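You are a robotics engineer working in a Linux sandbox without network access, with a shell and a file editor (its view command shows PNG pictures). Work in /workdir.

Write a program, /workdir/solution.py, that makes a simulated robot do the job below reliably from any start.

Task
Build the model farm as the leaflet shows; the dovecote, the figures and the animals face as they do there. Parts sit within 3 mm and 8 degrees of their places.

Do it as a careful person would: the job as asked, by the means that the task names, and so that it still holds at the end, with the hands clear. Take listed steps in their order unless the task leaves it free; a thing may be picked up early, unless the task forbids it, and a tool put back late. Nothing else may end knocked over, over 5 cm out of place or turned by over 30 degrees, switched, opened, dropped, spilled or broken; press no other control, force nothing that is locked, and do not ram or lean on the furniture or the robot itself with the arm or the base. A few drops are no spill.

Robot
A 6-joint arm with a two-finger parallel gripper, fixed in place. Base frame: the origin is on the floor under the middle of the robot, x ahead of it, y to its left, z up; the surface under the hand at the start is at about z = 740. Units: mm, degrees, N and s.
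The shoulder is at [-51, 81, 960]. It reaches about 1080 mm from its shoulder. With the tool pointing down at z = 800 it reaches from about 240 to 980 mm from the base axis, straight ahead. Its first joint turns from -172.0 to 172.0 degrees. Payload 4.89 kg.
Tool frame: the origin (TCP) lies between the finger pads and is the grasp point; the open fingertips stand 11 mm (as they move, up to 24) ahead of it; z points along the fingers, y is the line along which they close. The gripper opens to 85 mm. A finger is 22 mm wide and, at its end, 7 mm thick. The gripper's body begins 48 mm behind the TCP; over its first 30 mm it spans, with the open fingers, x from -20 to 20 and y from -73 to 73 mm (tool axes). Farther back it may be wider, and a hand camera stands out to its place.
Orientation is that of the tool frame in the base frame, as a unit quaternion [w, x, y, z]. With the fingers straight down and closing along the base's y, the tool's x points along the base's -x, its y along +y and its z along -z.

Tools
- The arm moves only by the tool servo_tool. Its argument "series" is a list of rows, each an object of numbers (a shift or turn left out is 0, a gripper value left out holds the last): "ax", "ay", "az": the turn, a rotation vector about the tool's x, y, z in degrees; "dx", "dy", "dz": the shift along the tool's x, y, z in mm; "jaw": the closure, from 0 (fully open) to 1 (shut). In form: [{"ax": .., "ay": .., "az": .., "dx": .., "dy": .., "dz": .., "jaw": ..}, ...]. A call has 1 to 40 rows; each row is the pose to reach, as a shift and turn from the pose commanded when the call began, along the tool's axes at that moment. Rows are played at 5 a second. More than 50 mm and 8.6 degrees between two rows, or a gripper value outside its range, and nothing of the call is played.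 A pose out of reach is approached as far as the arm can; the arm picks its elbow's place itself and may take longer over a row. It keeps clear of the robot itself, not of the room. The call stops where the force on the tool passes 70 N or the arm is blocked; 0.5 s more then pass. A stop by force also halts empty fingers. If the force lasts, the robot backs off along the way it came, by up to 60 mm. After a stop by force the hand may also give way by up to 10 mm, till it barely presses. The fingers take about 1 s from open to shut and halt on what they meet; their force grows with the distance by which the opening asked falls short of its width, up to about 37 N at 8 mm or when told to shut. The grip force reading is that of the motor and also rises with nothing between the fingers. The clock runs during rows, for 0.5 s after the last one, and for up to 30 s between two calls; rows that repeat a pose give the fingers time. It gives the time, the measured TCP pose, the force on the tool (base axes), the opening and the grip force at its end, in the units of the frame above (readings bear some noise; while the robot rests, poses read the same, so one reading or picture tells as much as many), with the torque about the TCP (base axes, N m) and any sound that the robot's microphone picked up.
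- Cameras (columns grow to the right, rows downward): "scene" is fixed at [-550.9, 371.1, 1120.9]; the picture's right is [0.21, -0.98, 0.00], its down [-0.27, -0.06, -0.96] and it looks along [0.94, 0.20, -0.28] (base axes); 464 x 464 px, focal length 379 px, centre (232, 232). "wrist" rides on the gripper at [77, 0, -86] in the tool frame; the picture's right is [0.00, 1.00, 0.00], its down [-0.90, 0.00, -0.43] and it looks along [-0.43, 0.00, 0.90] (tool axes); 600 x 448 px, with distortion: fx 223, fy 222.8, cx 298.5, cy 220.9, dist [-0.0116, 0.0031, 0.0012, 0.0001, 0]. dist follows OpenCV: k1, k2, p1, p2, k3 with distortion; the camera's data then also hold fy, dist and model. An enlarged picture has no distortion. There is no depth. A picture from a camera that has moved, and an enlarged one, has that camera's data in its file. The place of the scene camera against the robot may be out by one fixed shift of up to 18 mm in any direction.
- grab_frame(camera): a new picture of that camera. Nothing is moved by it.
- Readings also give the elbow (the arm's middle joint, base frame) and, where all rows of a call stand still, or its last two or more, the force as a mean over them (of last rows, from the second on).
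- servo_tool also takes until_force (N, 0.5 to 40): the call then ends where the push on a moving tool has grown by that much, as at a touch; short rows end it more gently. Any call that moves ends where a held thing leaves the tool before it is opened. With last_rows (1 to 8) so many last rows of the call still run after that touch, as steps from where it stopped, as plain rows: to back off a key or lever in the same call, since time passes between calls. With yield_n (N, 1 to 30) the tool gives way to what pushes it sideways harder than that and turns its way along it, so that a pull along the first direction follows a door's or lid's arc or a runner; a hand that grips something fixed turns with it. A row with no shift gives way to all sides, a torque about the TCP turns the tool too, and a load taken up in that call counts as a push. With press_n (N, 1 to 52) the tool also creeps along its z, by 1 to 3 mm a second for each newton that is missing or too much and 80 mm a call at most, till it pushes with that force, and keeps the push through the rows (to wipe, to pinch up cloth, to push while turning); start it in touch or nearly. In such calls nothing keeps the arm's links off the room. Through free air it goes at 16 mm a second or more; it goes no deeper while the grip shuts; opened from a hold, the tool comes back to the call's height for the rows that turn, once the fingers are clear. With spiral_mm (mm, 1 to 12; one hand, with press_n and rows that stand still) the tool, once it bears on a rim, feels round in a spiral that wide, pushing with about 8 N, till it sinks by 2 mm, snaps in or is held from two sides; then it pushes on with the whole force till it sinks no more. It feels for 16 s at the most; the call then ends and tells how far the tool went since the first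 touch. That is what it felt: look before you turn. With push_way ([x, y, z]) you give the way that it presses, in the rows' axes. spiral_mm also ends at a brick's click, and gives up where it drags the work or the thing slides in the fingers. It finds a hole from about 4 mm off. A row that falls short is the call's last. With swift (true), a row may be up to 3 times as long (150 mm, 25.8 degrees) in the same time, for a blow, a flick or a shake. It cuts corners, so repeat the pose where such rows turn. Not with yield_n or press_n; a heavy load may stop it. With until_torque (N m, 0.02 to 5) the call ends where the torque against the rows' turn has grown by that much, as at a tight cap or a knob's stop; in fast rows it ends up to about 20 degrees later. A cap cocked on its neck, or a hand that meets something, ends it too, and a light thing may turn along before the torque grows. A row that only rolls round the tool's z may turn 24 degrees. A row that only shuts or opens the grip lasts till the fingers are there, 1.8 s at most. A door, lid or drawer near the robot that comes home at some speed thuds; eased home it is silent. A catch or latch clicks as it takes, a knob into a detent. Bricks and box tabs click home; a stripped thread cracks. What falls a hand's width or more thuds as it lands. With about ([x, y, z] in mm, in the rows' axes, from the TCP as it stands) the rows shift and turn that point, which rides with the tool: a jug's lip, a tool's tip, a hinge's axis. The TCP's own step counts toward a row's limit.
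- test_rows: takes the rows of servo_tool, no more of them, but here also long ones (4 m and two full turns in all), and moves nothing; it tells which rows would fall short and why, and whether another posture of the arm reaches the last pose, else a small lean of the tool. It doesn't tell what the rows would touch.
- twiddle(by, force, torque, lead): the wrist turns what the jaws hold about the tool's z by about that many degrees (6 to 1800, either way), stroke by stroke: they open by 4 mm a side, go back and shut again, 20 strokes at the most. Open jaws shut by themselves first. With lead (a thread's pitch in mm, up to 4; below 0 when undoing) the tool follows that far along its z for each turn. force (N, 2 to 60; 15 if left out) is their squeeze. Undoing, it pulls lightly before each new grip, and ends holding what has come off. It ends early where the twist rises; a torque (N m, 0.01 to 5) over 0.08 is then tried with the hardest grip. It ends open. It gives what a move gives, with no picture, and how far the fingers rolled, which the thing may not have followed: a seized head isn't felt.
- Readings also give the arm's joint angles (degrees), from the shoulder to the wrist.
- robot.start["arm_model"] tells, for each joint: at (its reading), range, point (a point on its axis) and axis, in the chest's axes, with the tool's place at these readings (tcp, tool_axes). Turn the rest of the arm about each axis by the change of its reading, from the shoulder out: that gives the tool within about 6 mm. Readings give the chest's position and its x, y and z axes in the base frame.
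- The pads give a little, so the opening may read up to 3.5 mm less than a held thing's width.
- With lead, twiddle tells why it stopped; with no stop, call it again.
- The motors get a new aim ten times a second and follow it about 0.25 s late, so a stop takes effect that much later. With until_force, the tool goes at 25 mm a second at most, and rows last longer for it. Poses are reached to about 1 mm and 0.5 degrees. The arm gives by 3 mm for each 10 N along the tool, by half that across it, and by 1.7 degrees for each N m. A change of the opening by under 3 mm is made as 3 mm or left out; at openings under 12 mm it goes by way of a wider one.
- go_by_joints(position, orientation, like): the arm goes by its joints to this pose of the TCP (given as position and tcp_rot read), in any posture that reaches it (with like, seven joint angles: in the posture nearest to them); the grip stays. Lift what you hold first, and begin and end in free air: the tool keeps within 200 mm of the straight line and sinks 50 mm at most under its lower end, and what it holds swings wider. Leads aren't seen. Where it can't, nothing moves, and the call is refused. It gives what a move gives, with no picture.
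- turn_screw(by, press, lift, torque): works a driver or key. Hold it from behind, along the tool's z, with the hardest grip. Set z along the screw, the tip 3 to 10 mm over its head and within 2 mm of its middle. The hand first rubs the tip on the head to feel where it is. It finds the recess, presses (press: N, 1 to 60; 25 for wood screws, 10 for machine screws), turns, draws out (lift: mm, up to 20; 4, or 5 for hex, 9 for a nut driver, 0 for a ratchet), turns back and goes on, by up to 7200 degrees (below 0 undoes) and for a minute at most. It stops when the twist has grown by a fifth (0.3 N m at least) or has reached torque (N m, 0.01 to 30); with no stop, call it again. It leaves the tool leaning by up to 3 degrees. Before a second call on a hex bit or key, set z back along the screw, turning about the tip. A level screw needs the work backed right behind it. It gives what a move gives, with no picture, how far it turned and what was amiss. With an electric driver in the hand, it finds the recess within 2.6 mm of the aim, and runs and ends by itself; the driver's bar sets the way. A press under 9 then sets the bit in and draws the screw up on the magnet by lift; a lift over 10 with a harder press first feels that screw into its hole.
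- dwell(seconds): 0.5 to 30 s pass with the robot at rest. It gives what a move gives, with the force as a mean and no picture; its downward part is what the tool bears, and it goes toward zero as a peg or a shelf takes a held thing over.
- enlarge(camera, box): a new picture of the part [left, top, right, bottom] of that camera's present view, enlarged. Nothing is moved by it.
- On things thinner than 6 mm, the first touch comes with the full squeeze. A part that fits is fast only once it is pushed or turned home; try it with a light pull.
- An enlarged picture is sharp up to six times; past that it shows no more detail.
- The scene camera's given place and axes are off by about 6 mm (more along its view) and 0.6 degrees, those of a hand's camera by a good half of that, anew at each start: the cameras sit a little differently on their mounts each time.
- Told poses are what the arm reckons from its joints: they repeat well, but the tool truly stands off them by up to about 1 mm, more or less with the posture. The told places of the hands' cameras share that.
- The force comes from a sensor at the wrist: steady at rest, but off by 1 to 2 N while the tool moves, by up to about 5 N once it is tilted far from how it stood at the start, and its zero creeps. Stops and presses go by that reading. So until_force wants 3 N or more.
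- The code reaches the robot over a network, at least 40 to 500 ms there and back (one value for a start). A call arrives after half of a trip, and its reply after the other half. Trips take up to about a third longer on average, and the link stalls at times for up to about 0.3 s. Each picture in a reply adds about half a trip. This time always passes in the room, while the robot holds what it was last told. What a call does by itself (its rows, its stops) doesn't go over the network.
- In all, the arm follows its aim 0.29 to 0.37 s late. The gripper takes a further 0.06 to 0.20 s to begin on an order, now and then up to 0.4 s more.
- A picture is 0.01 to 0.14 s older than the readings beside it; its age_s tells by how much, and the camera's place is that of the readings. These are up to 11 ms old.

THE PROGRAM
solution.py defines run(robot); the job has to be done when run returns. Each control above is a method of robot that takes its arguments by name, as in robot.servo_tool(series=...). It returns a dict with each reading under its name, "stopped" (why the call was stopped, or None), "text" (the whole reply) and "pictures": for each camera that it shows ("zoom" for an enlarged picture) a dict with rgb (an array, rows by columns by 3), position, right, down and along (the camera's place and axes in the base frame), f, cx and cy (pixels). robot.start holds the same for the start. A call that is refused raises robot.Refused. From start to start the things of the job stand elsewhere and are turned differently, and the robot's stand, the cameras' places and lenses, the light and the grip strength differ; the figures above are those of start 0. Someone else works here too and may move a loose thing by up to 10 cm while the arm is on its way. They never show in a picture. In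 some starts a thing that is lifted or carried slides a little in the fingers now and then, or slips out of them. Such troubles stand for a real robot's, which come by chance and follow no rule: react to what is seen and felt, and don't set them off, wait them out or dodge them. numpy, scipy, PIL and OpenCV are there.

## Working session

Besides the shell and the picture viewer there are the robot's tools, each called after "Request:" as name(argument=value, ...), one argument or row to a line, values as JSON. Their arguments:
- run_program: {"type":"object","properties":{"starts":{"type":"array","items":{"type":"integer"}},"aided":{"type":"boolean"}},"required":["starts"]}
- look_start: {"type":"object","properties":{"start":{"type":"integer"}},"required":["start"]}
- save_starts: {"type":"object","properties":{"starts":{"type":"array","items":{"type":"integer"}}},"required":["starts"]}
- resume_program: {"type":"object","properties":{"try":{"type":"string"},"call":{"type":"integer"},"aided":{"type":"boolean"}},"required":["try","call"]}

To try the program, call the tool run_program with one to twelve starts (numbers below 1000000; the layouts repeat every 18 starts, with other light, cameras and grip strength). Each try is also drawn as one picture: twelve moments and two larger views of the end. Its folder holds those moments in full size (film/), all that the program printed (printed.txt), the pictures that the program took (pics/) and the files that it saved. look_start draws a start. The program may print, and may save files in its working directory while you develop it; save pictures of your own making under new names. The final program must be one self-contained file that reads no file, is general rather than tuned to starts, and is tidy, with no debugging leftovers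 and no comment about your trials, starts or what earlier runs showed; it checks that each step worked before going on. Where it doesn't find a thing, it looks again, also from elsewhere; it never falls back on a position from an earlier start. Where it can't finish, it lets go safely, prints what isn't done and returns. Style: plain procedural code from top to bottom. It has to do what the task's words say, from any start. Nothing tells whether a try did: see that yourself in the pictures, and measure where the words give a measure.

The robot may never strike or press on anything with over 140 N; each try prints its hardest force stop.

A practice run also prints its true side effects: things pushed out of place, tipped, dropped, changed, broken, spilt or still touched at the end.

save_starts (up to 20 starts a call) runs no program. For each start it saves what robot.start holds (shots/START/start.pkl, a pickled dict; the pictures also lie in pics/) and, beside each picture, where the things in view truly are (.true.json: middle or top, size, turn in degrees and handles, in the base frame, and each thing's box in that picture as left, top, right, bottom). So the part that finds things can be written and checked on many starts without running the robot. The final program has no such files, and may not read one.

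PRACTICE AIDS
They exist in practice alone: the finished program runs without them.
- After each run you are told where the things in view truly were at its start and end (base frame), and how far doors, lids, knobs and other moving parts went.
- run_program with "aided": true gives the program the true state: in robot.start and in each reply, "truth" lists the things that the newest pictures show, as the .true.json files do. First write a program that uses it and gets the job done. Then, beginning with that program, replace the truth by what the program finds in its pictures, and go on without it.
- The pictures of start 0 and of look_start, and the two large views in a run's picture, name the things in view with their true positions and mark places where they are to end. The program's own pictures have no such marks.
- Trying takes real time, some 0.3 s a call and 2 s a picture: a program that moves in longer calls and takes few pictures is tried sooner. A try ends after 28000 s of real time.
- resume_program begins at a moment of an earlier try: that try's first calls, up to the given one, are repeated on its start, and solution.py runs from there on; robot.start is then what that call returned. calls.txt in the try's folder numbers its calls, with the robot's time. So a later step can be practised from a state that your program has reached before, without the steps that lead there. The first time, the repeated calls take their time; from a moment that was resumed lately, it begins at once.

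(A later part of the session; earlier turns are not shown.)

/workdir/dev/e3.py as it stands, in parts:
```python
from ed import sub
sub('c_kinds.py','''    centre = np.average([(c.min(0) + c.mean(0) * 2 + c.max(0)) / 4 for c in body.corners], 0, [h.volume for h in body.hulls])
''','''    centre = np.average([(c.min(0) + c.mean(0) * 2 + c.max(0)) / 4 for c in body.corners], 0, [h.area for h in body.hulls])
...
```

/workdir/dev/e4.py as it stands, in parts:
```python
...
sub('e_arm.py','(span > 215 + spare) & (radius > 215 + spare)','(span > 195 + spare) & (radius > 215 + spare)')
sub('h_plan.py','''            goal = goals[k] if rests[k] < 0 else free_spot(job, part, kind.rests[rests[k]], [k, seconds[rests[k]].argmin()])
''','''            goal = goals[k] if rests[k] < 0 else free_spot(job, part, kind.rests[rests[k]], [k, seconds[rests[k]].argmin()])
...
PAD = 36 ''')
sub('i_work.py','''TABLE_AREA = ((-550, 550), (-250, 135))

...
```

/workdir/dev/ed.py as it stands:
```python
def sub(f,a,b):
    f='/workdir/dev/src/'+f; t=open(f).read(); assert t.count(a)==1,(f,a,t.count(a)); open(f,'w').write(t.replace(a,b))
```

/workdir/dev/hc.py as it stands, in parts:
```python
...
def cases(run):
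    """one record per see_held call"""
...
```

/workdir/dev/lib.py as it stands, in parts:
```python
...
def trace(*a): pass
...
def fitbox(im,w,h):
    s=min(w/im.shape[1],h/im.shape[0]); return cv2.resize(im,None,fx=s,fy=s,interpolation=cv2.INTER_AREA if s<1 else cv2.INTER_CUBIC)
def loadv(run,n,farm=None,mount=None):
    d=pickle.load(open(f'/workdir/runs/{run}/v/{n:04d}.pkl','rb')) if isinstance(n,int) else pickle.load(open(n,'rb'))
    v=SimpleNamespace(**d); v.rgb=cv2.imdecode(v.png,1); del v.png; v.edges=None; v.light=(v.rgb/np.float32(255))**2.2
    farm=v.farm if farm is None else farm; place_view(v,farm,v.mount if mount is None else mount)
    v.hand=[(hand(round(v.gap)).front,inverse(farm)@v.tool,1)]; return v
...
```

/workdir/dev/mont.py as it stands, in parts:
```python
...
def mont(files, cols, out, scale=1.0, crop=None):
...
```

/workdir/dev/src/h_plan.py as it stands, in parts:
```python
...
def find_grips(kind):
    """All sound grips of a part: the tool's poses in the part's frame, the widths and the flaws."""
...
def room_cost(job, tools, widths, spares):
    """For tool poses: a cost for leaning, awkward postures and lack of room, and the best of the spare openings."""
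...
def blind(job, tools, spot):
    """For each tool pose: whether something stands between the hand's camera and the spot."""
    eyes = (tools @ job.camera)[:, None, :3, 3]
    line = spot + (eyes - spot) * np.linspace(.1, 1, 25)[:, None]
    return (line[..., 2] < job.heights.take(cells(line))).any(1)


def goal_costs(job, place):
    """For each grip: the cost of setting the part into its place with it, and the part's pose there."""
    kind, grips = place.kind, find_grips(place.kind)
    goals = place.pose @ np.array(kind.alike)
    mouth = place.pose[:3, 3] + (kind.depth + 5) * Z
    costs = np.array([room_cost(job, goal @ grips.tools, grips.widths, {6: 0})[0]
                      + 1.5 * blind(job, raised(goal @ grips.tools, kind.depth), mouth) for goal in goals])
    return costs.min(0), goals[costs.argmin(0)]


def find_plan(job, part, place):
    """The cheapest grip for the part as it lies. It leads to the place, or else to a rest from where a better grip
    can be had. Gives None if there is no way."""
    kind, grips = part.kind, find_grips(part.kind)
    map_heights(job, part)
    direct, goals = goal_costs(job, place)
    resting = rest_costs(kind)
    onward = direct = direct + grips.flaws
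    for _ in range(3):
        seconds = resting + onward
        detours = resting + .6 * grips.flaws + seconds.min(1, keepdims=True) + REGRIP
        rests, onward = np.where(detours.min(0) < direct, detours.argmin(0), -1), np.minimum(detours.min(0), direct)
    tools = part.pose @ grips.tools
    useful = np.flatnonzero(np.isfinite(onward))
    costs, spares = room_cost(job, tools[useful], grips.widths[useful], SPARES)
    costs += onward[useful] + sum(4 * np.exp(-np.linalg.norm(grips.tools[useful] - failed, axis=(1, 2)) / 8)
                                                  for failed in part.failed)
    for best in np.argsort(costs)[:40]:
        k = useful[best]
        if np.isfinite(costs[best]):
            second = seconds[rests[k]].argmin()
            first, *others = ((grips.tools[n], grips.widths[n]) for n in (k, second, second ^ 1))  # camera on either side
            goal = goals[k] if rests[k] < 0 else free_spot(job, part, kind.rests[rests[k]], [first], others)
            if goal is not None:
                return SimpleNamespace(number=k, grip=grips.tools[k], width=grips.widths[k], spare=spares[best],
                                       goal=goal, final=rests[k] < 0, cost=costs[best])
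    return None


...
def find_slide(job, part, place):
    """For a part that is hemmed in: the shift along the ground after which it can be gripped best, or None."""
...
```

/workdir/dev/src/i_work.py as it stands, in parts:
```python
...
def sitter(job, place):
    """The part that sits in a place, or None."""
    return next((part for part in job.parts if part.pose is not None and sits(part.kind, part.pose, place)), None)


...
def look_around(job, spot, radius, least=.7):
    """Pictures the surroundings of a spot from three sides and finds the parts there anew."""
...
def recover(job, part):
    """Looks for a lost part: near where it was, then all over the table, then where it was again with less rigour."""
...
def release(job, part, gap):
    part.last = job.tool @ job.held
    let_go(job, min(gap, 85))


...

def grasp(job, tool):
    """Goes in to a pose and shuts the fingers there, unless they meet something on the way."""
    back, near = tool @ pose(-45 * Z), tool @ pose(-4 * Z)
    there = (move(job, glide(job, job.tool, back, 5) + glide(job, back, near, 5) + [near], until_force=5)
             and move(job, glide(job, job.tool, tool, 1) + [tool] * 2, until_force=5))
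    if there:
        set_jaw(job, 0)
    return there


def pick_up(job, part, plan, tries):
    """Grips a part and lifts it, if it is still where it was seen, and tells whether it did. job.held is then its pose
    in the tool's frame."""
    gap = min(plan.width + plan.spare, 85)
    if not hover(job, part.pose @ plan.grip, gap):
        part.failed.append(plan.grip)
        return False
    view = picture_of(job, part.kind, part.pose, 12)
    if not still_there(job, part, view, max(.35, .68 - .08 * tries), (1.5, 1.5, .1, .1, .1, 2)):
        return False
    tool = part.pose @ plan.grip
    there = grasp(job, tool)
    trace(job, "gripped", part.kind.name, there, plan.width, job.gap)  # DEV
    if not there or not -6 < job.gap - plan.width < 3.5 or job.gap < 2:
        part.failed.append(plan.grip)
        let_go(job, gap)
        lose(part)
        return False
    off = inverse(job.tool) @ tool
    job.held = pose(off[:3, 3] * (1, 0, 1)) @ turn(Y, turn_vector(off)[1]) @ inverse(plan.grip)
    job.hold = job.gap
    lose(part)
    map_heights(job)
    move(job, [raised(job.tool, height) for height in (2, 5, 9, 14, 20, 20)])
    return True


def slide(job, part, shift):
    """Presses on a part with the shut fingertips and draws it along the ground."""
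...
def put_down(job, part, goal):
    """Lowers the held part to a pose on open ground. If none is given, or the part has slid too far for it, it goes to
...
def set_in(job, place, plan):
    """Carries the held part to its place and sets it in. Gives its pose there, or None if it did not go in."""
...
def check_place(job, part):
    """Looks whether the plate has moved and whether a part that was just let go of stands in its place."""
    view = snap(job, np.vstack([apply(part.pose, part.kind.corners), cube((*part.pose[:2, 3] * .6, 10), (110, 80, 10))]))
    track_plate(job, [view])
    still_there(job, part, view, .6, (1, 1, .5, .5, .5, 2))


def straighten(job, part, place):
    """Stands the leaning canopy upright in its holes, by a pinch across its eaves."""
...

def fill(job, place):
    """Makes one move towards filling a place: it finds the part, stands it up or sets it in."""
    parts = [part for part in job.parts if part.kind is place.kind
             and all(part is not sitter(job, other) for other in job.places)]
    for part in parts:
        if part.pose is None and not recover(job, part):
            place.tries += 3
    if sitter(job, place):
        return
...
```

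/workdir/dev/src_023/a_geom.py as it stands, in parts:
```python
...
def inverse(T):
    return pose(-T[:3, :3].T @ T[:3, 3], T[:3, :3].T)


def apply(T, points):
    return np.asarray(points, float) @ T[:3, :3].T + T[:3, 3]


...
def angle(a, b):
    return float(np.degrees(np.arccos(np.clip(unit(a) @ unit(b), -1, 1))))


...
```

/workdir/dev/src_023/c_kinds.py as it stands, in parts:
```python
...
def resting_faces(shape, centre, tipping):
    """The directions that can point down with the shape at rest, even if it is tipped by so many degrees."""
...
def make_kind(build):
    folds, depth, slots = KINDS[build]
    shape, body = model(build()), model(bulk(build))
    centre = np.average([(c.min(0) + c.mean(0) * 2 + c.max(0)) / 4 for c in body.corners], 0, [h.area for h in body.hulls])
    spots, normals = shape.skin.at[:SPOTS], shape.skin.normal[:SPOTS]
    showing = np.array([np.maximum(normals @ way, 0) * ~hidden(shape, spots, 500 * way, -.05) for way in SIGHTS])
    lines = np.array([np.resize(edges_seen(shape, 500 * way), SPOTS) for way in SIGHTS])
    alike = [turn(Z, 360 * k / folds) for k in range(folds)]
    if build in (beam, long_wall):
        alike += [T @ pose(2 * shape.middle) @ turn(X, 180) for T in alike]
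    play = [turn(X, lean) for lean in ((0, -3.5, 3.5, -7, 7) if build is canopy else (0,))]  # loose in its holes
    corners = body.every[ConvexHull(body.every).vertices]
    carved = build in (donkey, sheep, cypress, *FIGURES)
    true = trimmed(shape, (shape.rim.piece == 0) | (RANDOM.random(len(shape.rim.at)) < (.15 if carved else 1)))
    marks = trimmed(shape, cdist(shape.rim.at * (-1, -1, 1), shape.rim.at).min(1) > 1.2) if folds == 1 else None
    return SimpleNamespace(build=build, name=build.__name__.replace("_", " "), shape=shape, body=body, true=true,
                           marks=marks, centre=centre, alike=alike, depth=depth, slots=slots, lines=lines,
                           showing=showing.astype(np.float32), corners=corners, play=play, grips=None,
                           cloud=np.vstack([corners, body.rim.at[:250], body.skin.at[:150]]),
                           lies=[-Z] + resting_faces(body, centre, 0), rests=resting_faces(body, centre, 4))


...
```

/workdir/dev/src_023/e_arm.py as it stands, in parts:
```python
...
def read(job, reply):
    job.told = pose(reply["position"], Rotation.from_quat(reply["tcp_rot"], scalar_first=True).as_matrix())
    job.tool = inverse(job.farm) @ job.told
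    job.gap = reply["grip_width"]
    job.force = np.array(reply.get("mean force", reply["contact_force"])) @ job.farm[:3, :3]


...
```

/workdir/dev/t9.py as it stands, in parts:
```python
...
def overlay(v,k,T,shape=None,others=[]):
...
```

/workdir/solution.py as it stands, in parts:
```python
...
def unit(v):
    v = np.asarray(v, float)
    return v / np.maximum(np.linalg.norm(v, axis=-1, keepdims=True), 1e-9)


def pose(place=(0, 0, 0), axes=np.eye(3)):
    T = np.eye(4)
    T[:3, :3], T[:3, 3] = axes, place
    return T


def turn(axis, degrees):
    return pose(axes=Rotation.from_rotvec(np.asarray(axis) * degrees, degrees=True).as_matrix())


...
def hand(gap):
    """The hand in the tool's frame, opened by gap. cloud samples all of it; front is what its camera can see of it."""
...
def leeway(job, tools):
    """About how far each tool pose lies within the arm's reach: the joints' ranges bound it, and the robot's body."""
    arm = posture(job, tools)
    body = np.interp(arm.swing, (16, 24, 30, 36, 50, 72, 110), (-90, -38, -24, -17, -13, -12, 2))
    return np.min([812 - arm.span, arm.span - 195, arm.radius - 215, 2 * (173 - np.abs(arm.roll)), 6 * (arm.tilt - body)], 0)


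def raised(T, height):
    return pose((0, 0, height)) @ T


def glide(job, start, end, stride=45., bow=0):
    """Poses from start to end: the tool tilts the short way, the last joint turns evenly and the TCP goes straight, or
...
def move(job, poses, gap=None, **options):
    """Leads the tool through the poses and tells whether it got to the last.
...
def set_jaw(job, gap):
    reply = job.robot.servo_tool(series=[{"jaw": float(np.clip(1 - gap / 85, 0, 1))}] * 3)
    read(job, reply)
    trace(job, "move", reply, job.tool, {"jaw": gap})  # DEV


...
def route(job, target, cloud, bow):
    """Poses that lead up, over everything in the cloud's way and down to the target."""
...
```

```bash
cd /workdir/dev && grep -n -A14 "PLAN canopy" ../runs/025_start2522/trace.txt | sed 's/HELD.*//' | cut -c1-200 | grep -v snap | grep -E "PLAN|gripped|until_force|jaw" | head -30; sed -n '/^def canopy/,/^def /p' src/b_parts.py; sed -n '/^def well/,/^def /p' src/b_parts.py
```

```text
341:[496s real 608 cpu 43] PLAN canopy False 32.65 4 5 [ 13.96 -22.95  21.22] y [1. 0. 0.] z [ 0.    0.97 -0.26] from [ 394.14 -108.36    6.88] to [ -33.78 -120.5     1.83]
346-  mv t=510.5 at [ 379.34 -100.61   40.9 ] err [0.14 0.01 0.58] [-0.04  0.   -0.05] F [ 0.14  0.14 -0.4 ] gap 8.7 0.1 {'until_force': 5}  
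347-  mv t=512.8 at [380.11 -99.97  37.4 ] err [ 0.49 -0.33  0.93] [ 0.11  0.05 -0.05] F [-0.04  0.82  0.74] gap 8.7 0.0 {'until_force': 5}  
348-  mv t=514.7 at [380.11 -99.97  37.5 ] err [0. 0. 0.] [0. 0. 0.] F [0.03 0.82 0.89] gap 0.0 29.2 {'jaw': 0}  
349-[515s real 626 cpu 43] gripped canopy True 4 0.0
350-  mv t=516.4 at [380.11 -99.97  37.5 ] err [0. 0. 0.] [0. 0. 0.] F [-0.01  0.83  0.76] gap 9.9 0.1 {'jaw': np.int64(9)}  
371:[535s real 647 cpu 44] PLAN canopy False 35.44 4 5 [ 14.   -20.89  28.91] y [1. 0. 0.] z [ 0.  1. -0.] from [ 394.32 -108.59    6.91] to [ -33.78 -120.5     1.83]
375-  mv t=543.9 at [ 372.76 -101.95   46.3 ] err [ 0.69 -2.53  6.59] [ 0.09 -0.06  0.31] F [0.42 0.14 1.8 ] gap 9.9 0.1 {'until_force': 5} stopped in row 11: the force on the tool changed by as much 
376-[544s real 656 cpu 45] gripped canopy False 4 9.9
377-  mv t=545.4 at [ 372.76 -101.95   46.3 ] err [0. 0. 0.] [0. 0. 0.] F [0.4  0.35 1.17] gap 9.9 0.4 {'jaw': np.int64(9)}  
398:[562s real 679 cpu 46] PLAN canopy False 37.75 4 5 [ 13.96 -22.95  21.22] y [-1. -0. -0.] z [ 0.    0.97 -0.26] from [ 394.49 -107.94    6.89] to [ -33.78 -120.5     1.83]
402-  mv t=573.2 at [ 379.97 -100.54   40.3 ] err [ 0.61 -0.07  0.09] [ 0.2  -0.05  0.33] F [-0.35  0.78  0.7 ] gap 9.9 0.0 {'until_force': 5}  
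403-  mv t=575.5 at [379.69 -99.27  36.4 ] err [-0.06  0.2   0.04] [ 0.2  -0.05  0.33] F [-0.08  0.75 -0.19] gap 9.9 0.0 {'until_force': 5}  
404-  mv t=577.4 at [379.76 -99.34  36.5 ] err [0. 0. 0.] [0. 0. 0.] F [ 0.15  0.32 -0.18] gap 0.0 29.8 {'jaw': 0}  
405-[577s real 693 cpu 46] gripped canopy True 4 0.0
406-  mv t=579.1 at [379.76 -99.34  36.6 ] err [0. 0. 0.] [0. 0. 0.] F [ 0.16  0.32 -0.36] gap 9.9 0.0 {'jaw': np.int64(9)}  
427:[597s real 717 cpu 47] PLAN canopy False 40.14 4 9 [ 14.   -20.89  28.91] y [-1. -0. -0.] z [ 0.  1. -0.] from [ 393.4  -108.21    6.83] to [ -33.78 -120.5     1.83]
431-  mv t=604.5 at [ 371.13 -100.32   39.4 ] err [-0.14 -0.45 -0.16] [ 0.05  0.1  -0.14] F [0.21 0.78 0.7 ] gap 12.9 0.0 {'until_force': 5}  
432-  mv t=606.6 at [370.64 -98.84  35.9 ] err [-0.01 -0.1   0.12] [ 0.05  0.1  -0.14] F [0.34 1.51 0.28] gap 12.9 0.0 {'until_force': 5}  
433-  mv t=608.5 at [370.64 -98.41  35.9 ] err [0. 0. 0.] [0. 0. 0.] F [0.26 3.23 0.53] gap 4.4 33.2 {'jaw': 0}  
434-[608s real 728 cpu 47] gripped canopy True 4 4.4
440-  mv t=622.7 at [ -19.85 -144.06   38.  ] err [-0.22 -0.25  0.39] [ 0.03 -0.09 -0.04] F [ 0.49 -0.21  0.  ] gap 4.4 33.2 {'until_force': 4}  
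441-  mv t=626.1 at [ -19.63 -143.99   32.  ] err [ 0.04 -0.11 29.89] [ 0.09  0.02 -0.04] F [-1.49 -0.21  2.9 ] gap 0.0 26.8 {'until_force': 3} stopped in row 14: the force on the tool changed by as m
444:[631s real 757 cpu 47] PLAN canopy True 10.01 40 16 [ -0.   -17.1   61.26] y [-1. -0. -0.] z [ 0.    0.71 -0.71] from [ -33.82 -120.72    1.83] to [ 50. -48.  28.]
448-  mv t=637.1 at [  20.03 -150.16   30.8 ] err [-0.44  0.02 -0.5 ] [-0.27  0.08  0.01] F [0.14 0.71 0.4 ] gap 55.9 0.0 {'until_force': 5}  
449-  mv t=639.2 at [  18.97 -149.1    27.8 ] err [ 0.55 -0.09 -0.27] [-0.27  0.08  0.01] F [1.02 0.73 1.31] gap 55.9 0.0 {'until_force': 5}  
450-  mv t=641.3 at [  18.76 -149.74   27.8 ] err [0. 0. 0.] [0. 0. 0.] F [0.96 1.07 1.25] gap 40.0 36.4 {'jaw': 0}  
451-[641s real 768 cpu 47] gripped canopy True 40 40.0
456-  mv t=651.8 at [ 49.77 -64.76 112.5 ] err [-0.44 -0.23 -0.47] [-0.01  0.09  0.15] F [0.03 0.54 0.25] gap 40.0 36.1 {'until_force': 4}  
def canopy():
    return ([lathe(BLACK, [(1.5, 0), (2.2, 1.5), (2.2, 42)], (x, 0, 0), 12) for x in (-14.0, 14.0)]
            + [rod(WALNUT, (-13, 0, 31.3), (13, 0, 31.2), 2.7), box(WALNUT, (37.1, 16.8, 9), (0, 0, 40.6)),
               gable(TILE, 40, 22, 49.4, 57)])


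def cypress():
def well():
    return [box(STONE, (38, 38, 32)), opening(BLACK, 16.1, (0, 0, 32))] + [opening(BLACK, 5.8, (x, 0, 32)) for x in (-13.9, 14.0)]


def canopy():
```

```bash
cd /workdir/dev && python - <<'E'
from hc import *
run='025_start2536'
for c in cases(run):
    if c.kind.name=='canopy':
        v=loadv(run,c.snap)
        ts=[t for t in v.truth if 'canopy' in t['name']]
        T=v.tool@c.prior; mid=apply(T,c.kind.body.middle)
        t=ts[0]
        print(c.snap,'truth-prior(tool axes)',((np.array(t['centre'])-mid)@v.tool[:3,:3]).round(1),'tilt true',t['tilt'],'est',round(angle(T[:3,2],Z),1))
E
cat t17.py | head -30; cat show.py
```

```text
225 truth-prior(tool axes) [ 0.3 -0.5 -1.8] tilt true 78 est 77.9
237 truth-prior(tool axes) [-1.8 -0.9  0.7] tilt true 2 est 0.1
239 truth-prior(tool axes) [ 2.3  0.6 -1.2] tilt true 4 est 0.3
247 truth-prior(tool axes) [ 0.2 -0.2 -1.9] tilt true 1 est 0.2
249 truth-prior(tool axes) [ 0.8 -0.5 -2.4] tilt true 1 est 0.2
257 truth-prior(tool axes) [ 2.7  0.1 -3.3] tilt true 3 est 0.3
259 truth-prior(tool axes) [ 2.7  0.2 -3.5] tilt true 3 est 0.3
302 truth-prior(tool axes) [ 2.8  0.1 -3.2] tilt true 4 est 0.4
304 truth-prior(tool axes) [ 2.6 -0.1 -3.3] tilt true 4 est 0.2
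344 truth-prior(tool axes) [ 2.   0.9 -2.6] tilt true 74 est 77.3
364 truth-prior(tool axes) [ 0.1  0.2 -2.4] tilt true 2 est 0.3
366 truth-prior(tool axes) [ 0.1  0.1 -2.4] tilt true 2 est 0.4
from hc import *
from t9 import overlay
ims=[]
for n in sys.argv[1:]:
    if '_' in n: run=n; C={c.snap:c for c in cases(run)}; continue
    c=C[int(n)]; v=loadv(run,int(n)); tool=inverse(v.farm)@v.tool
    T,sh=fit_pose(c.kind.true,tool@c.held,[v],c.placed,(1.5,1,.7,.5),(.7,.3,.1,.1,.15,.1),tool); print(n,sh,(inverse(tool)@T@inverse(c.held))[:3,3])
    ims.append(fitbox(overlay(v,c.kind,T,others=c.placed),400,620))
mont(ims,4,'m1.png')
from lib import *
ims=[]
for n in sys.argv[1:]:
    if '_' in n: run=n; continue
    v=loadv(run,int(n)); im=fitbox(v.rgb[::-1,::-1,::-1].copy(),480,360); cv2.putText(im,run[9:]+':'+n,(5,20),0,.6,(0,255,255),2); ims.append(im)
mont(ims,min(3,len(ims)),'m1.png')
```

```bash
cd /workdir/dev && python - <<'E'
from hc import *
from t9 import overlay
run='025_start2536'
C={c.snap:c for c in cases(run)}
ims=[]
for n in (239,249,259):
    c=C[n]; v=loadv(run,n); tool=inverse(v.farm)@v.tool
    print(n,tool[:3].round(2).tolist())
    ims.append(fitbox(overlay(v,c.kind,tool@c.prior,others=c.placed),480,520))
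v=loadv('025_start2522',[int(l.split()[1]) for l in open('/workdir/runs/025_start2522/trace.txt').read().split('PLAN canopy')[1].split('\n') if l.startswith('  snap')][0])
ims.append(fitbox(v.rgb[::-1,::-1,::-1].copy(),480,520))
mont(ims,2,'m1.png')
E
```

```text
239 [[-0.01, -1.0, 0.0, 49.9], [-0.81, 0.0, -0.59, -32.4], [0.59, -0.01, -0.81, 122.21]]
249 [[0.0, -1.0, 0.0, 50.47], [-0.84, -0.0, -0.54, -33.39], [0.54, 0.0, -0.84, 122.51]]
259 [[-0.0, -1.0, 0.0, 50.26], [-0.86, 0.0, -0.51, -34.17], [0.51, -0.0, -0.86, 122.01]]
```

View /workdir/dev/m1.png

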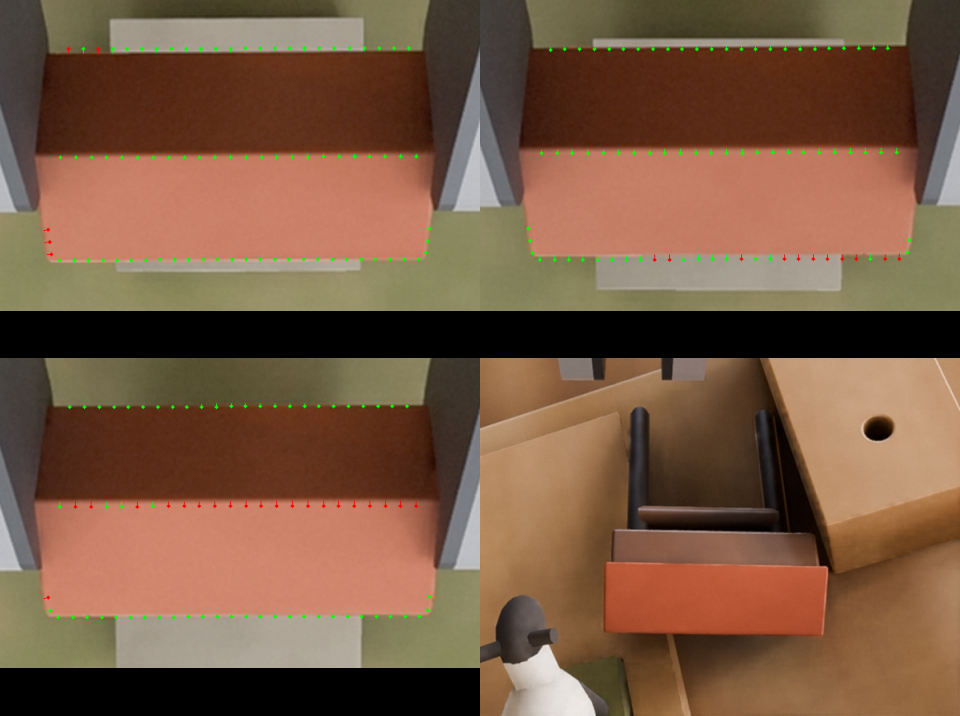

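```bash
cd /workdir/runs && grep -B3 "left the tool" 02[2-5]*/trace.txt | sed 's/HELD.*//; s/err.*gap/ gap/' | cut -c1-170 | head -40; cd ../dev; python - <<'E'
from hc import *
import glob,collections
rows=[]
for d in sorted(glob.glob('/workdir/runs/02[3-5]*')):
    run=d.split('/')[-1]
    if run=='025_start2534': continue
    groups=[]
    for c in cases(run):
        if c.first: groups.append([])
        groups[-1].append(c)
    for g in groups:
        c=g[0]
        if not c.final: continue
        # slant in part frame
        eye=apply(inverse(c.held),np.array([77,0,-86.]))
        s=angle(eye,Z); s=min(s,180-s)
        rows.append((c.kind.name,s,len(g)))
for lo,hi in ((0,12),(12,22),(22,35),(35,90)):
    r=[x for x in rows if lo<=x[1]<hi]
    print(lo,hi,len(r),'retries',sum(x[2]>2 for x in r),dict(collections.Counter(x[0] for x in r)) if hi<30 else '',[x[0] for x in r if x[2]>2])
E
```

```text
022_start1806/trace.txt-  mv t=701.0 at [-336.84 -124.12   56.88]  gap 18.0 33.1 {'jaw': 0}  
022_start1806/trace.txt-[701s real 974 cpu 47] gripped barn roof True 18 18.0
022_start1806/trace.txt-  mv t=703.3 at [-337.05 -124.48   76.98]  gap 18.0 32.5   
022_start1806/trace.txt:  mv t=705.9 at [-234.88  -64.73  157.78]  gap 0.0 26.7  stopped in row 9: the held thing left the tool; the commanded pose is now the measured on
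--
022_start1807/trace.txt-  mv t=739.0 at [ -27.2  -166.97   66.42]  gap 33.9 0.2 {'until_force': 5}  
022_start1807/trace.txt-  mv t=741.1 at [ -27.2  -166.83   66.62]  gap 17.9 35.0 {'jaw': 0}  
022_start1807/trace.txt-[741s real 1100 cpu 50] gripped barn roof True 18 17.9
022_start1807/trace.txt:  mv t=743.4 at [ -27.41 -167.04   86.72]  gap 0.0 23.9  stopped in row 6: the held thing left the tool; the commanded pose is now the measured on
--
022_start1809/trace.txt-  mv t=230.0 at [ 9.09 40.3  67.09]  gap 38.1 42.9   
022_start1809/trace.txt-  mv t=234.0 at [ 9.09 40.72 57.59]  gap 38.1 43.3 {'until_force': 4} stopped in row 17: the force on the tool changed by as much as was asked; th
022_start1809/trace.txt-[234s real 325 cpu 31] down 2.71
022_start1809/trace.txt:  mv t=237.8 at [10.15 42.77 54.79]  gap 0.0 29.8 {'press_n': 7, 'spiral_mm': 2.5, 'push_way': [-0.8409, 0.0025, 0.5412]} stopped in row 4: the he
--
024_start1813/trace.txt-  mv t=666.4 at [376.6   10.62  86.01]  gap 20.8 22.9 {'jaw': 0}  
024_start1813/trace.txt-[666s real 791 cpu 66] gripped cypress True 20 20.8
024_start1813/trace.txt-  mv t=668.5 at [376.45  10.62 105.91]  gap 20.8 22.6   
024_start1813/trace.txt:  mv t=669.7 at [376.38  10.27 149.91]  gap 0.0 19.0  stopped in row 4: the held thing left the tool; the commanded pose is now the measured one [
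--
024_start1817/trace.txt-  mv t=527.4 at [ 136.71 -248.03   16.01]  gap 48.0 0.0 {'until_force': 5}  
024_start1817/trace.txt-  mv t=529.2 at [ 136.64 -248.24   17.31]  gap 32.5 32.8 {'jaw': 0}  
024_start1817/trace.txt-[529s real 655 cpu 49] gripped canopy True 32 32.5
024_start1817/trace.txt:  mv t=530.8 at [ 136.5  -248.38   34.51]  gap 0.0 20.9  stopped in row 5: the held thing left the tool; the commanded pose is now the measured on
--
025_start2534/trace.txt-  mv t=262.7 at [-324.76   10.53   42.37]  gap 13.9 23.4 {'jaw': 0}  
025_start2534/trace.txt-[263s real 312 cpu 29] gripped post True 14 13.9
025_start2534/trace.txt-  mv t=264.7 at [-324.97   10.32   61.67]  gap 13.9 23.5   
025_start2534/trace.txt:  mv t=269.4 at [-142.83   -2.37  124.97]  gap 0.0 18.6  stopped in row 20: the held thing left the tool; the commanded pose is now the measured o
0 12 5 retries 1 {'canopy': 3, 'dovecote loft': 1, 'beam': 1} ['canopy']
12 22 20 retries 3 {'cypress': 14, 'beam': 2, 'short wall': 2, 'canopy': 1, 'donkey': 1} ['cypress', 'cypress', 'cypress']
22 35 260 retries 13  ['long wall', 'barn roof', 'well', 'dovecote loft', 'dovecote loft', 'dovecote loft', 'shepherd', 'shepherd', 'dovecote roof', 'long wall', 'post', 'sheep', 'sheep']
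35 90 49 retries 8  ['short wall', 'cypress', 'short wall', 'shepherd', 'canopy', 'shepherd', 'shepherd', 'cypress']
```

```bash
cd /workdir/dev && cat t23.py; sed -n '/^def dovecote_roof/,/^def finial/p;/^def barn_roof/,/^def dovecote_foot/p;/^def plate/,/^def leaflet/p' src/b_parts.py | head -70
```

```text
# every kind, from every way of lying, on the open board: how many grips to the place?
import os; os.environ['OMP_NUM_THREADS']=os.environ['OPENBLAS_NUM_THREADS']='1'
from lib import *
cv2.setNumThreads(1)
cal=pickle.load(open('recal.pkl','rb'))
job=SimpleNamespace(ground=np.full(MAP_SIZE,TABLE,np.float32),shoulder=np.array([60,0,960.]))
raise_heights(job.ground,solid(furniture()+leaflet()),np.eye(4)); job.lawn=model(plate(),area=1e4); job.lawn=trimmed(job.lawn,job.lawn.rim.at[:,2]>19); job.plate=np.eye(4); job.parts,job.places=make_parts(job.lawn)
_v=loadv('019_start0',sorted(glob.glob('../runs/019_start0/v/*.pkl'))[0]); job.camera=inverse(_v.tool)@_v.told
job.farm=cal[int(sys.argv[1])][0]
only=sys.argv[2:]
for part,place in zip(job.parts,job.places):
    row=[]; seen=[]
    for down in (part.kind.lies if not only or part.kind.build.__name__ in only else []):
        if any(np.allclose(A[:3,:3]@down,d,atol=.15) for A in part.kind.alike for d in seen): continue
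        seen.append(down)
        part.pose=pose((-150,-150,0))@turn(Z,40)@rest_pose(part.kind,down); n=0;cost=None
        while n<6:
            pl=find_plan(job,part,place)
            if pl is None: n=f'NONE{n}'; break
            cost=cost or pl.cost; n+=1; part.pose=pl.goal
            if pl.final: break
        row.append(f"{down.round(1).tolist()}:{n}" if isinstance(n,str) or n>2 else str(n))
    part.pose=place.pose
    if row: print(part.kind.name,*row,flush=True)
def barn_roof():
    return [box(WALNUT, (104, 56, 7)), box(WALNUT, (150, 106, 3.9), (0, 0, 7.4)), gable(TILE, 150, 106, 10.5, 33.4),
            box(OCHRE, (18, 18, 30), (0, 0, 24)), opening(BLACK, (12.0, 12.0), (0, 0, 54))]


def dovecote_foot():
def dovecote_roof():
    slopes = np.vstack([box(TILE, (56, 56, 10.5), (0, 0, 8.5))[1], box(TILE, (16, 16, 1), (0, 0, 34.1))[1]])
    return [box(TILE, (32, 32, 9)), hull(TILE, slopes), box(TILE, (16, 16, 13), (0, 0, 34)),
            opening(BLACK, 7.2, (0, 0, 47))]


def finial():
def plate():
    return ([slab(GRASS, (-160, 150), (-88, 88), (SOCKET_FLOOR, PLATE_TOP))]
            + [opening(BLACK, size, (x, y, PLATE_TOP)) for x, y, *size in SOCKETS])


def furniture():
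    """The table, the work board, the plate, the two trays and the two holders."""
    return [slab(WOOD, (-570, 560), (-254, 550), (-40, TABLE)), slab(WOOD, (-425, 415), (-209, 119), (TABLE, 0)),
            slab(WOOD, (-160, 150), (-88, 88), (0, PLATE_TOP)), slab(WOOD, (-410, -185), (-25, 112), (0, TRAY_TOP)),
            slab(WOOD, (185, 403), (-90, 112), (0, TRAY_TOP)), slab(WOOD, (350, 410), (-155, -125), (0, 24)),
            slab(WOOD, (80, 110), (-180, -150), (0, 12))]


def leaflet():
```

```bash
cd /workdir/dev && time python t23.py 3; cat src/g_search.py | sed -n '1,140p'
```

```text
short wall 1 1 1 2
short wall 1 1 1 2
long wall 1 2 1
post 1 1 2
post 1 1 2
donkey 1 2 2 1 [-0.2, -0.0, 1.0]:3 2
beam 1 2 1
barn roof 1 [0.0, -0.7, 0.7]:NONE0 [0.0, 0.0, 1.0]:NONE0 2 1
well 1 2 1 1
dovecote foot 1 2 2 1 1 2
canopy 1 1 2 1
dovecote loft 1 2 2 2 1 1 1 1 1 1
dovecote roof 1 [-0.0, -0.8, 0.6]:NONE0 [0.0, -0.0, 1.0]:NONE0
finial 1 2 2
cypress 1 2 2 2 [0.0, -0.0, 1.0]:3
cypress 1 2 1 1 2
sheep 1 2 1 2 2 2 [0.7, 0.0, 0.7]:3
shepherd 1 2 1 1 2 2
flower seller 1 2 1 2 2 [-0.0, -0.0, 1.0]:3
hen keeper 1 2 1 2 1 2


# ------------------------------------------------------------------------------------------------------------ search

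# Colours as logarithms against the plate's green: brightness and its spread; then for red and for blue against green
# the mean, its change with brightness and the spread.
COLOURS = [(OCHRE, -.01, .31, .15, -.21, .023, -.11, .56, .057), (TILE, -.23, .40, .43, -.24, .070, .08, .18, .059),
           (WALNUT, -.68, .25, .24, .03, .042, .04, -.10, .080), (WALNUT, -.32, .25, .15, -.27, .027, .18, .31, .045),
           (STONE, .13, .27, .02, -.14, .026, .21, .18, .039), (RECESS, -.15, .35, .04, -.05, .030, .18, .10, .043),
           (BRASS, -.27, .34, .20, -.25, .041, -.23, .60, .199), (LEAF, -.25, .34, -.23, .02, .072, .07, .05, .046),
           (MOSS, -.41, .32, -.01, -.02, .038, .05, .01, .071), (GREY, -.02, .27, .01, -.14, .028, .28, .15, .044),
           (WHITE, .24, .27, -.01, -.19, .041, .26, .20, .054), (BLACK, -.60, .35, 0, 0, .052, .26, .01, .079),
           (BLUE, .02, .24, -.24, .09, .087, .49, -.08, .082), (RED, -.30, .37, .56, -.41, .157, .20, .11, .080),
           (CLOAK, -.42, .32, .17, -.04, .032, .14, .04, .046), (STRAW, .13, .25, .09, -.23, .037, .10, .27, .071),
           (LILAC, .22, .20, .02, -.19, .042, .56, -.34, .122), (GRASS, -.01, .15, 0, 0, .020, 0, .13, .030),
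           (WOOD, -.09, .21, .17, -.21, .030, .06, .19, .060), (WOOD, -.42, .18, .20, -.09, .026, .01, -.04, .053)]
BLANK = 64 ** 3
WEIGHTS = np.array([.2, 1])  # of colours and edges


def colour_table(views):
    """For each material and colour code: the log odds that the colour shows this material and not the bare ground."""
    lawn = np.array([(x, y, PLATE_TOP) for x in range(-145, 145, 10) for y in (-80, -35, -22)])
    pixels = [project(view, lawn) for view in views]
    green = np.median(np.vstack([sample(view.rgb, p[None])[0][in_frame(view, p)] for view, p in zip(views, pixels)]), 0)
    r, g, b = np.log((np.indices((64, 64, 64)).reshape(3, -1).T * 4 + 42) / (green + 40)).T
    likely = np.zeros((WOOD + 1, BLANK), np.float32)
    for material, bright, spread0, red, slope1, spread1, blue, slope2, spread2 in COLOURS:
        light = (r + g + b) / 3 - bright
        misfit = ((light / spread0) ** 2 + ((r - g - red - slope1 * light) / spread1) ** 2
                  + ((b - g - blue - slope2 * light) / spread2) ** 2)
        likely[material] += (1 + misfit / 6) ** -4.5 / (spread0 * spread1 * spread2)
    return np.pad(np.clip(np.log(likely / (.5 * likely[WOOD] + .3 * likely[GRASS] + 4)), -2, 2), ((0, 0), (0, 1)))


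def obstacles(job, without=None):
    """All known things but one part, as in_sight() takes them."""
    return [(job.furniture, np.eye(4), -.1)] + [(part.kind.shape, part.pose, .5) for part in job.parts
                                                if part is not without and part.pose is not None]


def stroke(direction, half):
    """A small picture of a line through its middle."""
    x, y = np.meshgrid(*[np.arange(-half, half + 1)] * 2)
    across, along = y * np.cos(direction) - x * np.sin(direction), x * np.cos(direction) + y * np.sin(direction)
    return (np.maximum(1 - np.abs(across), 0) * (np.abs(along) <= half + .3)).astype(np.float32)


def edge_maps(rgb):
    """For eight directions: each pixel's distance from a crisp edge that runs that way. Also the edges' density."""
    logs = np.log(rgb + np.float32(45))
    ways = np.arange(8, dtype=np.float32) * np.pi / 8
    slopes = []
    for blur in (1.1, 3.5):
        dx, dy = (cv2.Sobel(cv2.GaussianBlur(logs, (0, 0), blur), -1, 1 - k, k) / 8 for k in (0, 1))
        across = [cv2.filter2D(dy * np.cos(a) - dx * np.sin(a), -1, stroke(a, 3) / stroke(a, 3).sum()) for a in ways]
        slopes.append(np.sqrt([cv2.transform(slope ** 2, np.ones((1, 3))) for slope in across]))
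    fine, coarse = slopes
    crisp = (fine - coarse > max(.007, 4 * np.percentile(fine[:, ::5, ::5], 25))) & (fine > .85 * fine.max(0))
    edges = crisp & [slope >= cv2.dilate(slope, np.uint8(stroke(a + np.pi / 2, 2) > .4)) for a, slope in zip(ways, fine)]
    maps = np.array([cv2.distanceTransform(np.uint8(~edge), cv2.DIST_L2, 3) for edge in edges])
    return np.minimum(maps * 4, 255).astype(np.uint8), cv2.GaussianBlur(np.float32(np.any(edges, 0)), (0, 0), 7)


def prepare(job, views, covers):
    """Gives each view its edge maps and a colour code for each pixel. The furniture's edges are left blank, and so is
    what the hand or one of the covers may fill."""
    for view in views:
        if view.edges is None:
            view.edges, view.density = edge_maps(view.rgb)
        r, g, b = (cv2.GaussianBlur(view.rgb, (0, 0), .8) >> 2).astype(np.int32).transpose(2, 0, 1)
        view.codes = np.ascontiguousarray(r << 12 | g << 6 | b)
        blank = np.zeros(r.shape, np.uint8)
        blank.put(pixel_numbers(view, project(view, job.seams)), 1)
        for shape, T, _ in covers + view.hand + [(job.leaflet, np.eye(4), 0)]:
            for corners in shape.corners:
                pixels = np.clip(project(view, apply(T, corners)), -9999, 9999).round().astype(np.int32)
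                cv2.fillConvexPoly(blank, cv2.convexHull(pixels), 1)
        view.codes[cv2.dilate(blank, np.ones((5, 5), np.uint8)) > 0] = BLANK
        view.codes[[0, -1]] = view.codes[:, [0, -1]] = BLANK


def pixel_numbers(view, pixels):
    pixels = np.clip(pixels + .5, 0, view.size - 1).astype(np.int32)
    return pixels[..., 1] * view.size[0] + pixels[..., 0]


def likeness(job, kind, poses, views, count=SPOTS, reach=2.):
    """For each pose: the mean log odds of the colours where the part would show in the prepared views, and the share
    of its edges that have an edge within reach."""
    skin, rim = kind.shape.skin, kind.shape.rim
    middles = spread(poses, kind.centre[None])[:, 0]
    totals, weights = np.zeros((2, len(poses))), np.full((2, len(poses)), .03 * count)
    for view in views:
        near = np.flatnonzero(in_frame(view, project(view, middles)))
        sights = (np.einsum("pji,pj->pi", poses[near, :3, :3], view.eye - middles[near]) @ SIGHTS.T).argmax(1)
        points = spread(poses[near], skin.at[:count])
        weight = kind.showing[sights, :count] * (points[..., 2] > job.ground.take(cells(points)) - 1)
        codes = view.codes.take(pixel_numbers(view, project(view, points)))
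        totals[0, near] += (weight * job.colours[skin.material[:count], codes]).sum(1)
        weights[0, near] += weight.sum(1)
        lines = kind.lines[sights, :count]
        pixels = project(view, spread(poses[near], rim.at[lines]))
        along = project(view, spread(poses[near], (rim.at + rim.way)[lines])) - pixels
        numbers = pixel_numbers(view, pixels)
        ways = np.rint(np.arctan2(along[..., 1], along[..., 0]) * 8 / np.pi).astype(np.int32) % 8
        scale = view.f / np.linalg.norm(middles[near] - view.eye, axis=1, keepdims=True)
        misses = view.edges.take(ways * view.codes.size + numbers) / (4 * reach * scale)
        weight = np.where(view.codes.take(numbers) == BLANK, 0, 1)
        totals[1, near] += (weight / (1 + misses ** 2)).sum(1)
        weights[1, near] += .25 * count + .75 * weight.sum(1)
    return totals / weights


def views_of(kind, T, views):
    return [view for view in views if in_frame(view, project(view, apply(T, kind.centre)), 5)]


def judge(job, kind, T, views, others, **options):
    """Fits a pose to the prepared views. Gives a merit from edges and colours, and the pose."""
    views = views_of(kind, T, views)
    T, shares = fit_pose(kind.shape, T, views, others, **options)
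    if np.isnan(shares).all():
        return -1., T
    return np.nanmean(shares) + .2 * likeness(job, kind, T[None], views)[0, 0], T


def settle(job, kind, fit, views, others):
    """Lays a fitted pose level if it nearly is and the views agree."""
    merit, T = fit
    down = min(kind.lies @ T[:3, :3].T, key=lambda way: way[2])
    if angle(down, -Z) > (24 if kind.build is finial else 12):
        return fit
    middle = apply(T, kind.centre)
    T = pose(middle) @ turn_onto(down, -Z) @ pose(-middle) @ T
    sink = headroom([job.heights], T[None], kind.cloud)[0, 0]
    level = judge(job, kind, raised(T, -sink) if abs(sink) < 5 else T, views, others,
                  reaches=(2, 1.2, .8), slack=(3, 3, .05 if abs(sink) < 5 else 1, .01, .01, 5))
    return level if level[0] > merit - (.15 if angle(down, -Z) < 3 else .07) else fit

real	1m19.974s
user	1m19.021s
sys	0m0.871s
```

```bash
cd /workdir/dev && cat build.py && cp -r src src_025 && python - <<'E'
from ed import sub
sub('h_plan.py','''def goal_costs(job, place):
    """For each grip: the cost of setting the part into its place with it, and the part's pose there."""
    kind, grips = place.kind, find_grips(place.kind)
    goals = place.pose @ np.array(kind.alike)
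    mouth = place.pose[:3, 3] + (kind.depth + 5) * Z
    costs = np.array([room_cost(job, goal @ grips.tools, grips.widths, {6: 0})[0]
                      + 1.5 * blind(job, raised(goal @ grips.tools, kind.depth), mouth) for goal in goals])
    return costs.min(0), goals[costs.argmin(0)]


def find_plan(job, part, place):
    """The cheapest grip for the part as it lies. It leads to the place, or else to a rest from where a better grip
    can be had. Gives None if there is no way."""''','''def goal_costs(job, place):
    """For each grip: the cost of setting the part into its place with it, and the part's pose there. The camera should
    see the place, and not from straight above, where the part hides its own foot."""
    kind, grips = place.kind, find_grips(place.kind)
    goals = place.pose @ np.array(kind.alike)
    mouth = place.pose[:3, 3] + (kind.depth + 5) * Z
    costs = np.array([room_cost(job, tools, grips.widths, {6: 0})[0] + 1.5 * blind(job, raised(tools, kind.depth), mouth)
                      + 4 * (unit((tools @ job.camera)[:, :3, 3] - place.pose[:3, 3])[:, 2] > .97)
                      for tools in goals[:, None] @ grips.tools])
    return costs.min(0), goals[costs.argmin(0)]


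def find_plan(job, part, place, aside=False):
    """The cheapest grip for the part as it lies. It leads to the place, or else to a rest from where a better grip
    can be had; for a part that is only to be moved aside, always to a rest. Gives None if there is no way."""''')
sub('h_plan.py','''    tools = part.pose @ grips.tools
    useful =''','''    if aside:
        rests, onward = detours.argmin(0), detours.min(0)
    tools = part.pose @ grips.tools
    useful =''')
sub('h_plan.py','''    costs += onward[useful] + sum(4 * np.exp(-np.linalg.norm(grips.tools[useful] - failed, axis=(1, 2)) / 8)
                                                  for failed in part.failed)''','''    costs += onward[useful]
    for failed in part.failed:
        costs += 4 * np.exp(-np.linalg.norm(grips.tools[useful] - failed, axis=(1, 2)) / 8)''')
sub('c_kinds.py','''    corners = body.every[''','''    rests = resting_faces(body, centre, 4)
    if build is dovecote_roof:  # too flat to be set upright from its side, but let go at a slant it rights itself
        rests += [apply(turn(axis, 30), -Z) for axis in (X, -X, Y, -Y)]
    corners = body.every[''')
sub('c_kinds.py',"rests=resting_faces(body, centre, 4))","rests=rests)")
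sub('i_work.py','''def grasp(job, tool):
    """Goes in to a pose and shuts the fingers there, unless they meet something on the way."""
    back, near = tool @ pose(-45 * Z), tool @ pose(-4 * Z)
    there = (move(job, glide(job, job.tool, back, 5) + glide(job, back, near, 5) + [near], until_force=5)
             and move(job, glide(job, job.tool, tool, 1) + [tool] * 2, until_force=5))
    if there:
        set_jaw(job, 0)
    return there
''','''def grasp(job, tool, deeper=0):
    """Goes in to a pose, and so much deeper if there is room, and shuts the fingers there. Tells whether it got there."""
    back, near, end = (tool @ pose(depth * Z) for depth in (-45, -4, deeper))
    if move(job, glide(job, job.tool, back, 5) + glide(job, back, near, 5) + [near], until_force=5):
        move(job, glide(job, job.tool, end, 1) + [end] * 2, until_force=5)
    there = (inverse(tool) @ job.tool)[2, 3] > -1.5
    if there:
        set_jaw(job, 0)
    return there
''')
sub('i_work.py',"there = grasp(job, tool)\n    trace","there = grasp(job, tool, 2.5 if plan.width < 8 else 0)\n    trace")
s=open('src/i_work.py').read()
i=s.index('def fill(job, place):')
s=s[:i]+'''def carry_out(job, part, place, plan):
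    """Takes a part to a rest or into its place, as planned."""
    trace(job, "PLAN", part.kind.name, plan.final, plan.cost, plan.width, plan.spare, plan.grip[:3, 3], "y", plan.grip[:3, 1], "z", plan.grip[:3, 2], "from", part.pose[:3, 3], "to", plan.goal[:3, 3])  # DEV
    if not pick_up(job, part, plan, place.tries):
        return
    if not plan.final:
        put_down(job, part, plan.goal)
        release(job, part, plan.width + 12)
        return
    part.pose = set_in(job, place, plan)
    if part.pose is None:
        part.failed.append(plan.grip)
        put_down(job, part, None)
        release(job, part, plan.width + 12)
        look_around(job, np.zeros(2), 140)
        return
    release(job, part, plan.width + 6)
    check_place(job, part)
    for lean in (3, 5):
        if part.kind.build is canopy and part is sitter(job, place) and angle(part.pose[:3, 2], Z) > lean:
            straighten(job, part, place)


def loose_parts(job):
    seated = [sitter(job, place) for place in job.places]
    return [part for part in job.parts if all(part is not other for other in seated)]


def on_plate(job, part):
    points = apply(inverse(job.plate) @ part.pose, part.kind.cloud)
    return (np.abs(points[:, :2] - (-5, 0)) < (147, 80)).all(1).any()


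def shift_one(job, parts, place):
    """Moves one of the parts towards the place that is due, or aside if it belongs elsewhere. If none can be gripped,
    one is slid to where it can. Tells whether there was a way."""
    homes = [next(home for home in job.places if home.kind is part.kind and sitter(job, home) is None) for part in parts]
    plans = [(find_plan(job, part, home, home is not place), part) for part, home in zip(parts, homes)]
    plans = [(plan, part) for plan, part in plans if plan is not None]
    if plans:
        plan, part = min(plans, key=lambda entry: entry[0].cost)
        carry_out(job, part, place, plan)
        return True
    for part, home in zip(parts, homes):
        shift = find_slide(job, part, home)
        trace(job, "no plan", part.kind.name)  # DEV
        trace(job, "slide", shift)  # DEV
        if shift is not None:
            slide(job, part, shift)
            return True
    return False


def fill(job, place):
    """Makes one move towards filling a place. Whatever has fallen on the plate is taken off it first."""
    for part in loose_parts(job):
        if part.kind is place.kind and part.pose is None and not recover(job, part):
            place.tries += 3
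    known = [part for part in loose_parts(job) if part.pose is not None]
    if sitter(job, place) is None and not shift_one(job, [part for part in known if on_plate(job, part)], place):
        shift_one(job, [part for part in known if part.kind is place.kind], place)
'''
open('src/i_work.py','w').write(s)
E
cat >> dtrace.py <<'E'
INJECT = 0.3
_travel, _begin, _pick = travel, begin, pick_up
def begin(robot):
    job = _begin(robot)
    job.rng, job.fresh = np.random.default_rng(int(robot.start["pictures"]["wrist"]["rgb"].astype(int).sum())), False
    return job
def pick_up(job, part, plan, tries):
    job.fresh = job.rng.random() < INJECT and tries < 4
    return _pick(job, part, plan, tries)
def travel(job, target, gap=None, load=np.zeros((0, 3))):
    if len(load) and job.fresh:
        job.fresh = False
        poses = route(job, target, np.vstack([hand(round(job.gap)).cloud, load]), 0)
        if leeway(job, np.array(poses)).min() > 0:
            k = job.rng.integers(1, max(2, len(poses) - 4))
            move(job, poses[:k]); trace(job, "note DROP", job.tool[:3, 3].round()); move(job, poses[k:k + 2], min(job.gap + 8, 85)); set_jaw(job, 0)
            return False
    return _travel(job, target, gap, load)
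E
python build.py && python lint.py && tail -5 ../solution.py && grep -n "^def travel\|^def trace" ../solution.py && python t23.py 3 dovecote_roof canopy
```

```text
import glob,sys,re
final='final' in sys.argv
extra=[a for a in sys.argv[1:] if a.endswith('.py')]
t=''.join(open(f).read() for f in sorted(glob.glob('/workdir/dev/src/[a-z]_*.py')))
if final: t=''.join(l for l in t.splitlines(True) if '# DEV' not in l)
else: t+='\n\n'+open('/workdir/dev/dtrace.py').read()+''.join('\n\n'+open(e).read() for e in extra)
open('/workdir/solution.py','w').write(t); compile(t,'s','exec'); print(len(t.splitlines()),'lines')
2044 lines
shadows arch {'outline'}
shadows prism {'outline'}
shadows bulk {'build'}
shadows hand {'outline'}
shadows make_kind {'build'}
shadows make_parts {'build'}
shadows viewpoint {'distance'}
shadows look {'distance'}
unused {'run'}
        if leeway(job, np.array(poses)).min() > 0:
            k = job.rng.integers(1, max(2, len(poses) - 4))
            move(job, poses[:k]); trace(job, "note DROP", job.tool[:3, 3].round()); move(job, poses[k:k + 2], min(job.gap + 8, 85)); set_jaw(job, 0)
            return False
    return _travel(job, target, gap, load)
781:def travel(job, target, gap=None, load=np.zeros((0, 3))):
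2011:def trace(job, what, *a):
2036:def travel(job, target, gap=None, load=np.zeros((0, 3))):
canopy 1 1 2 1
dovecote roof 1 2 [0.0, -0.0, 1.0]:3
```

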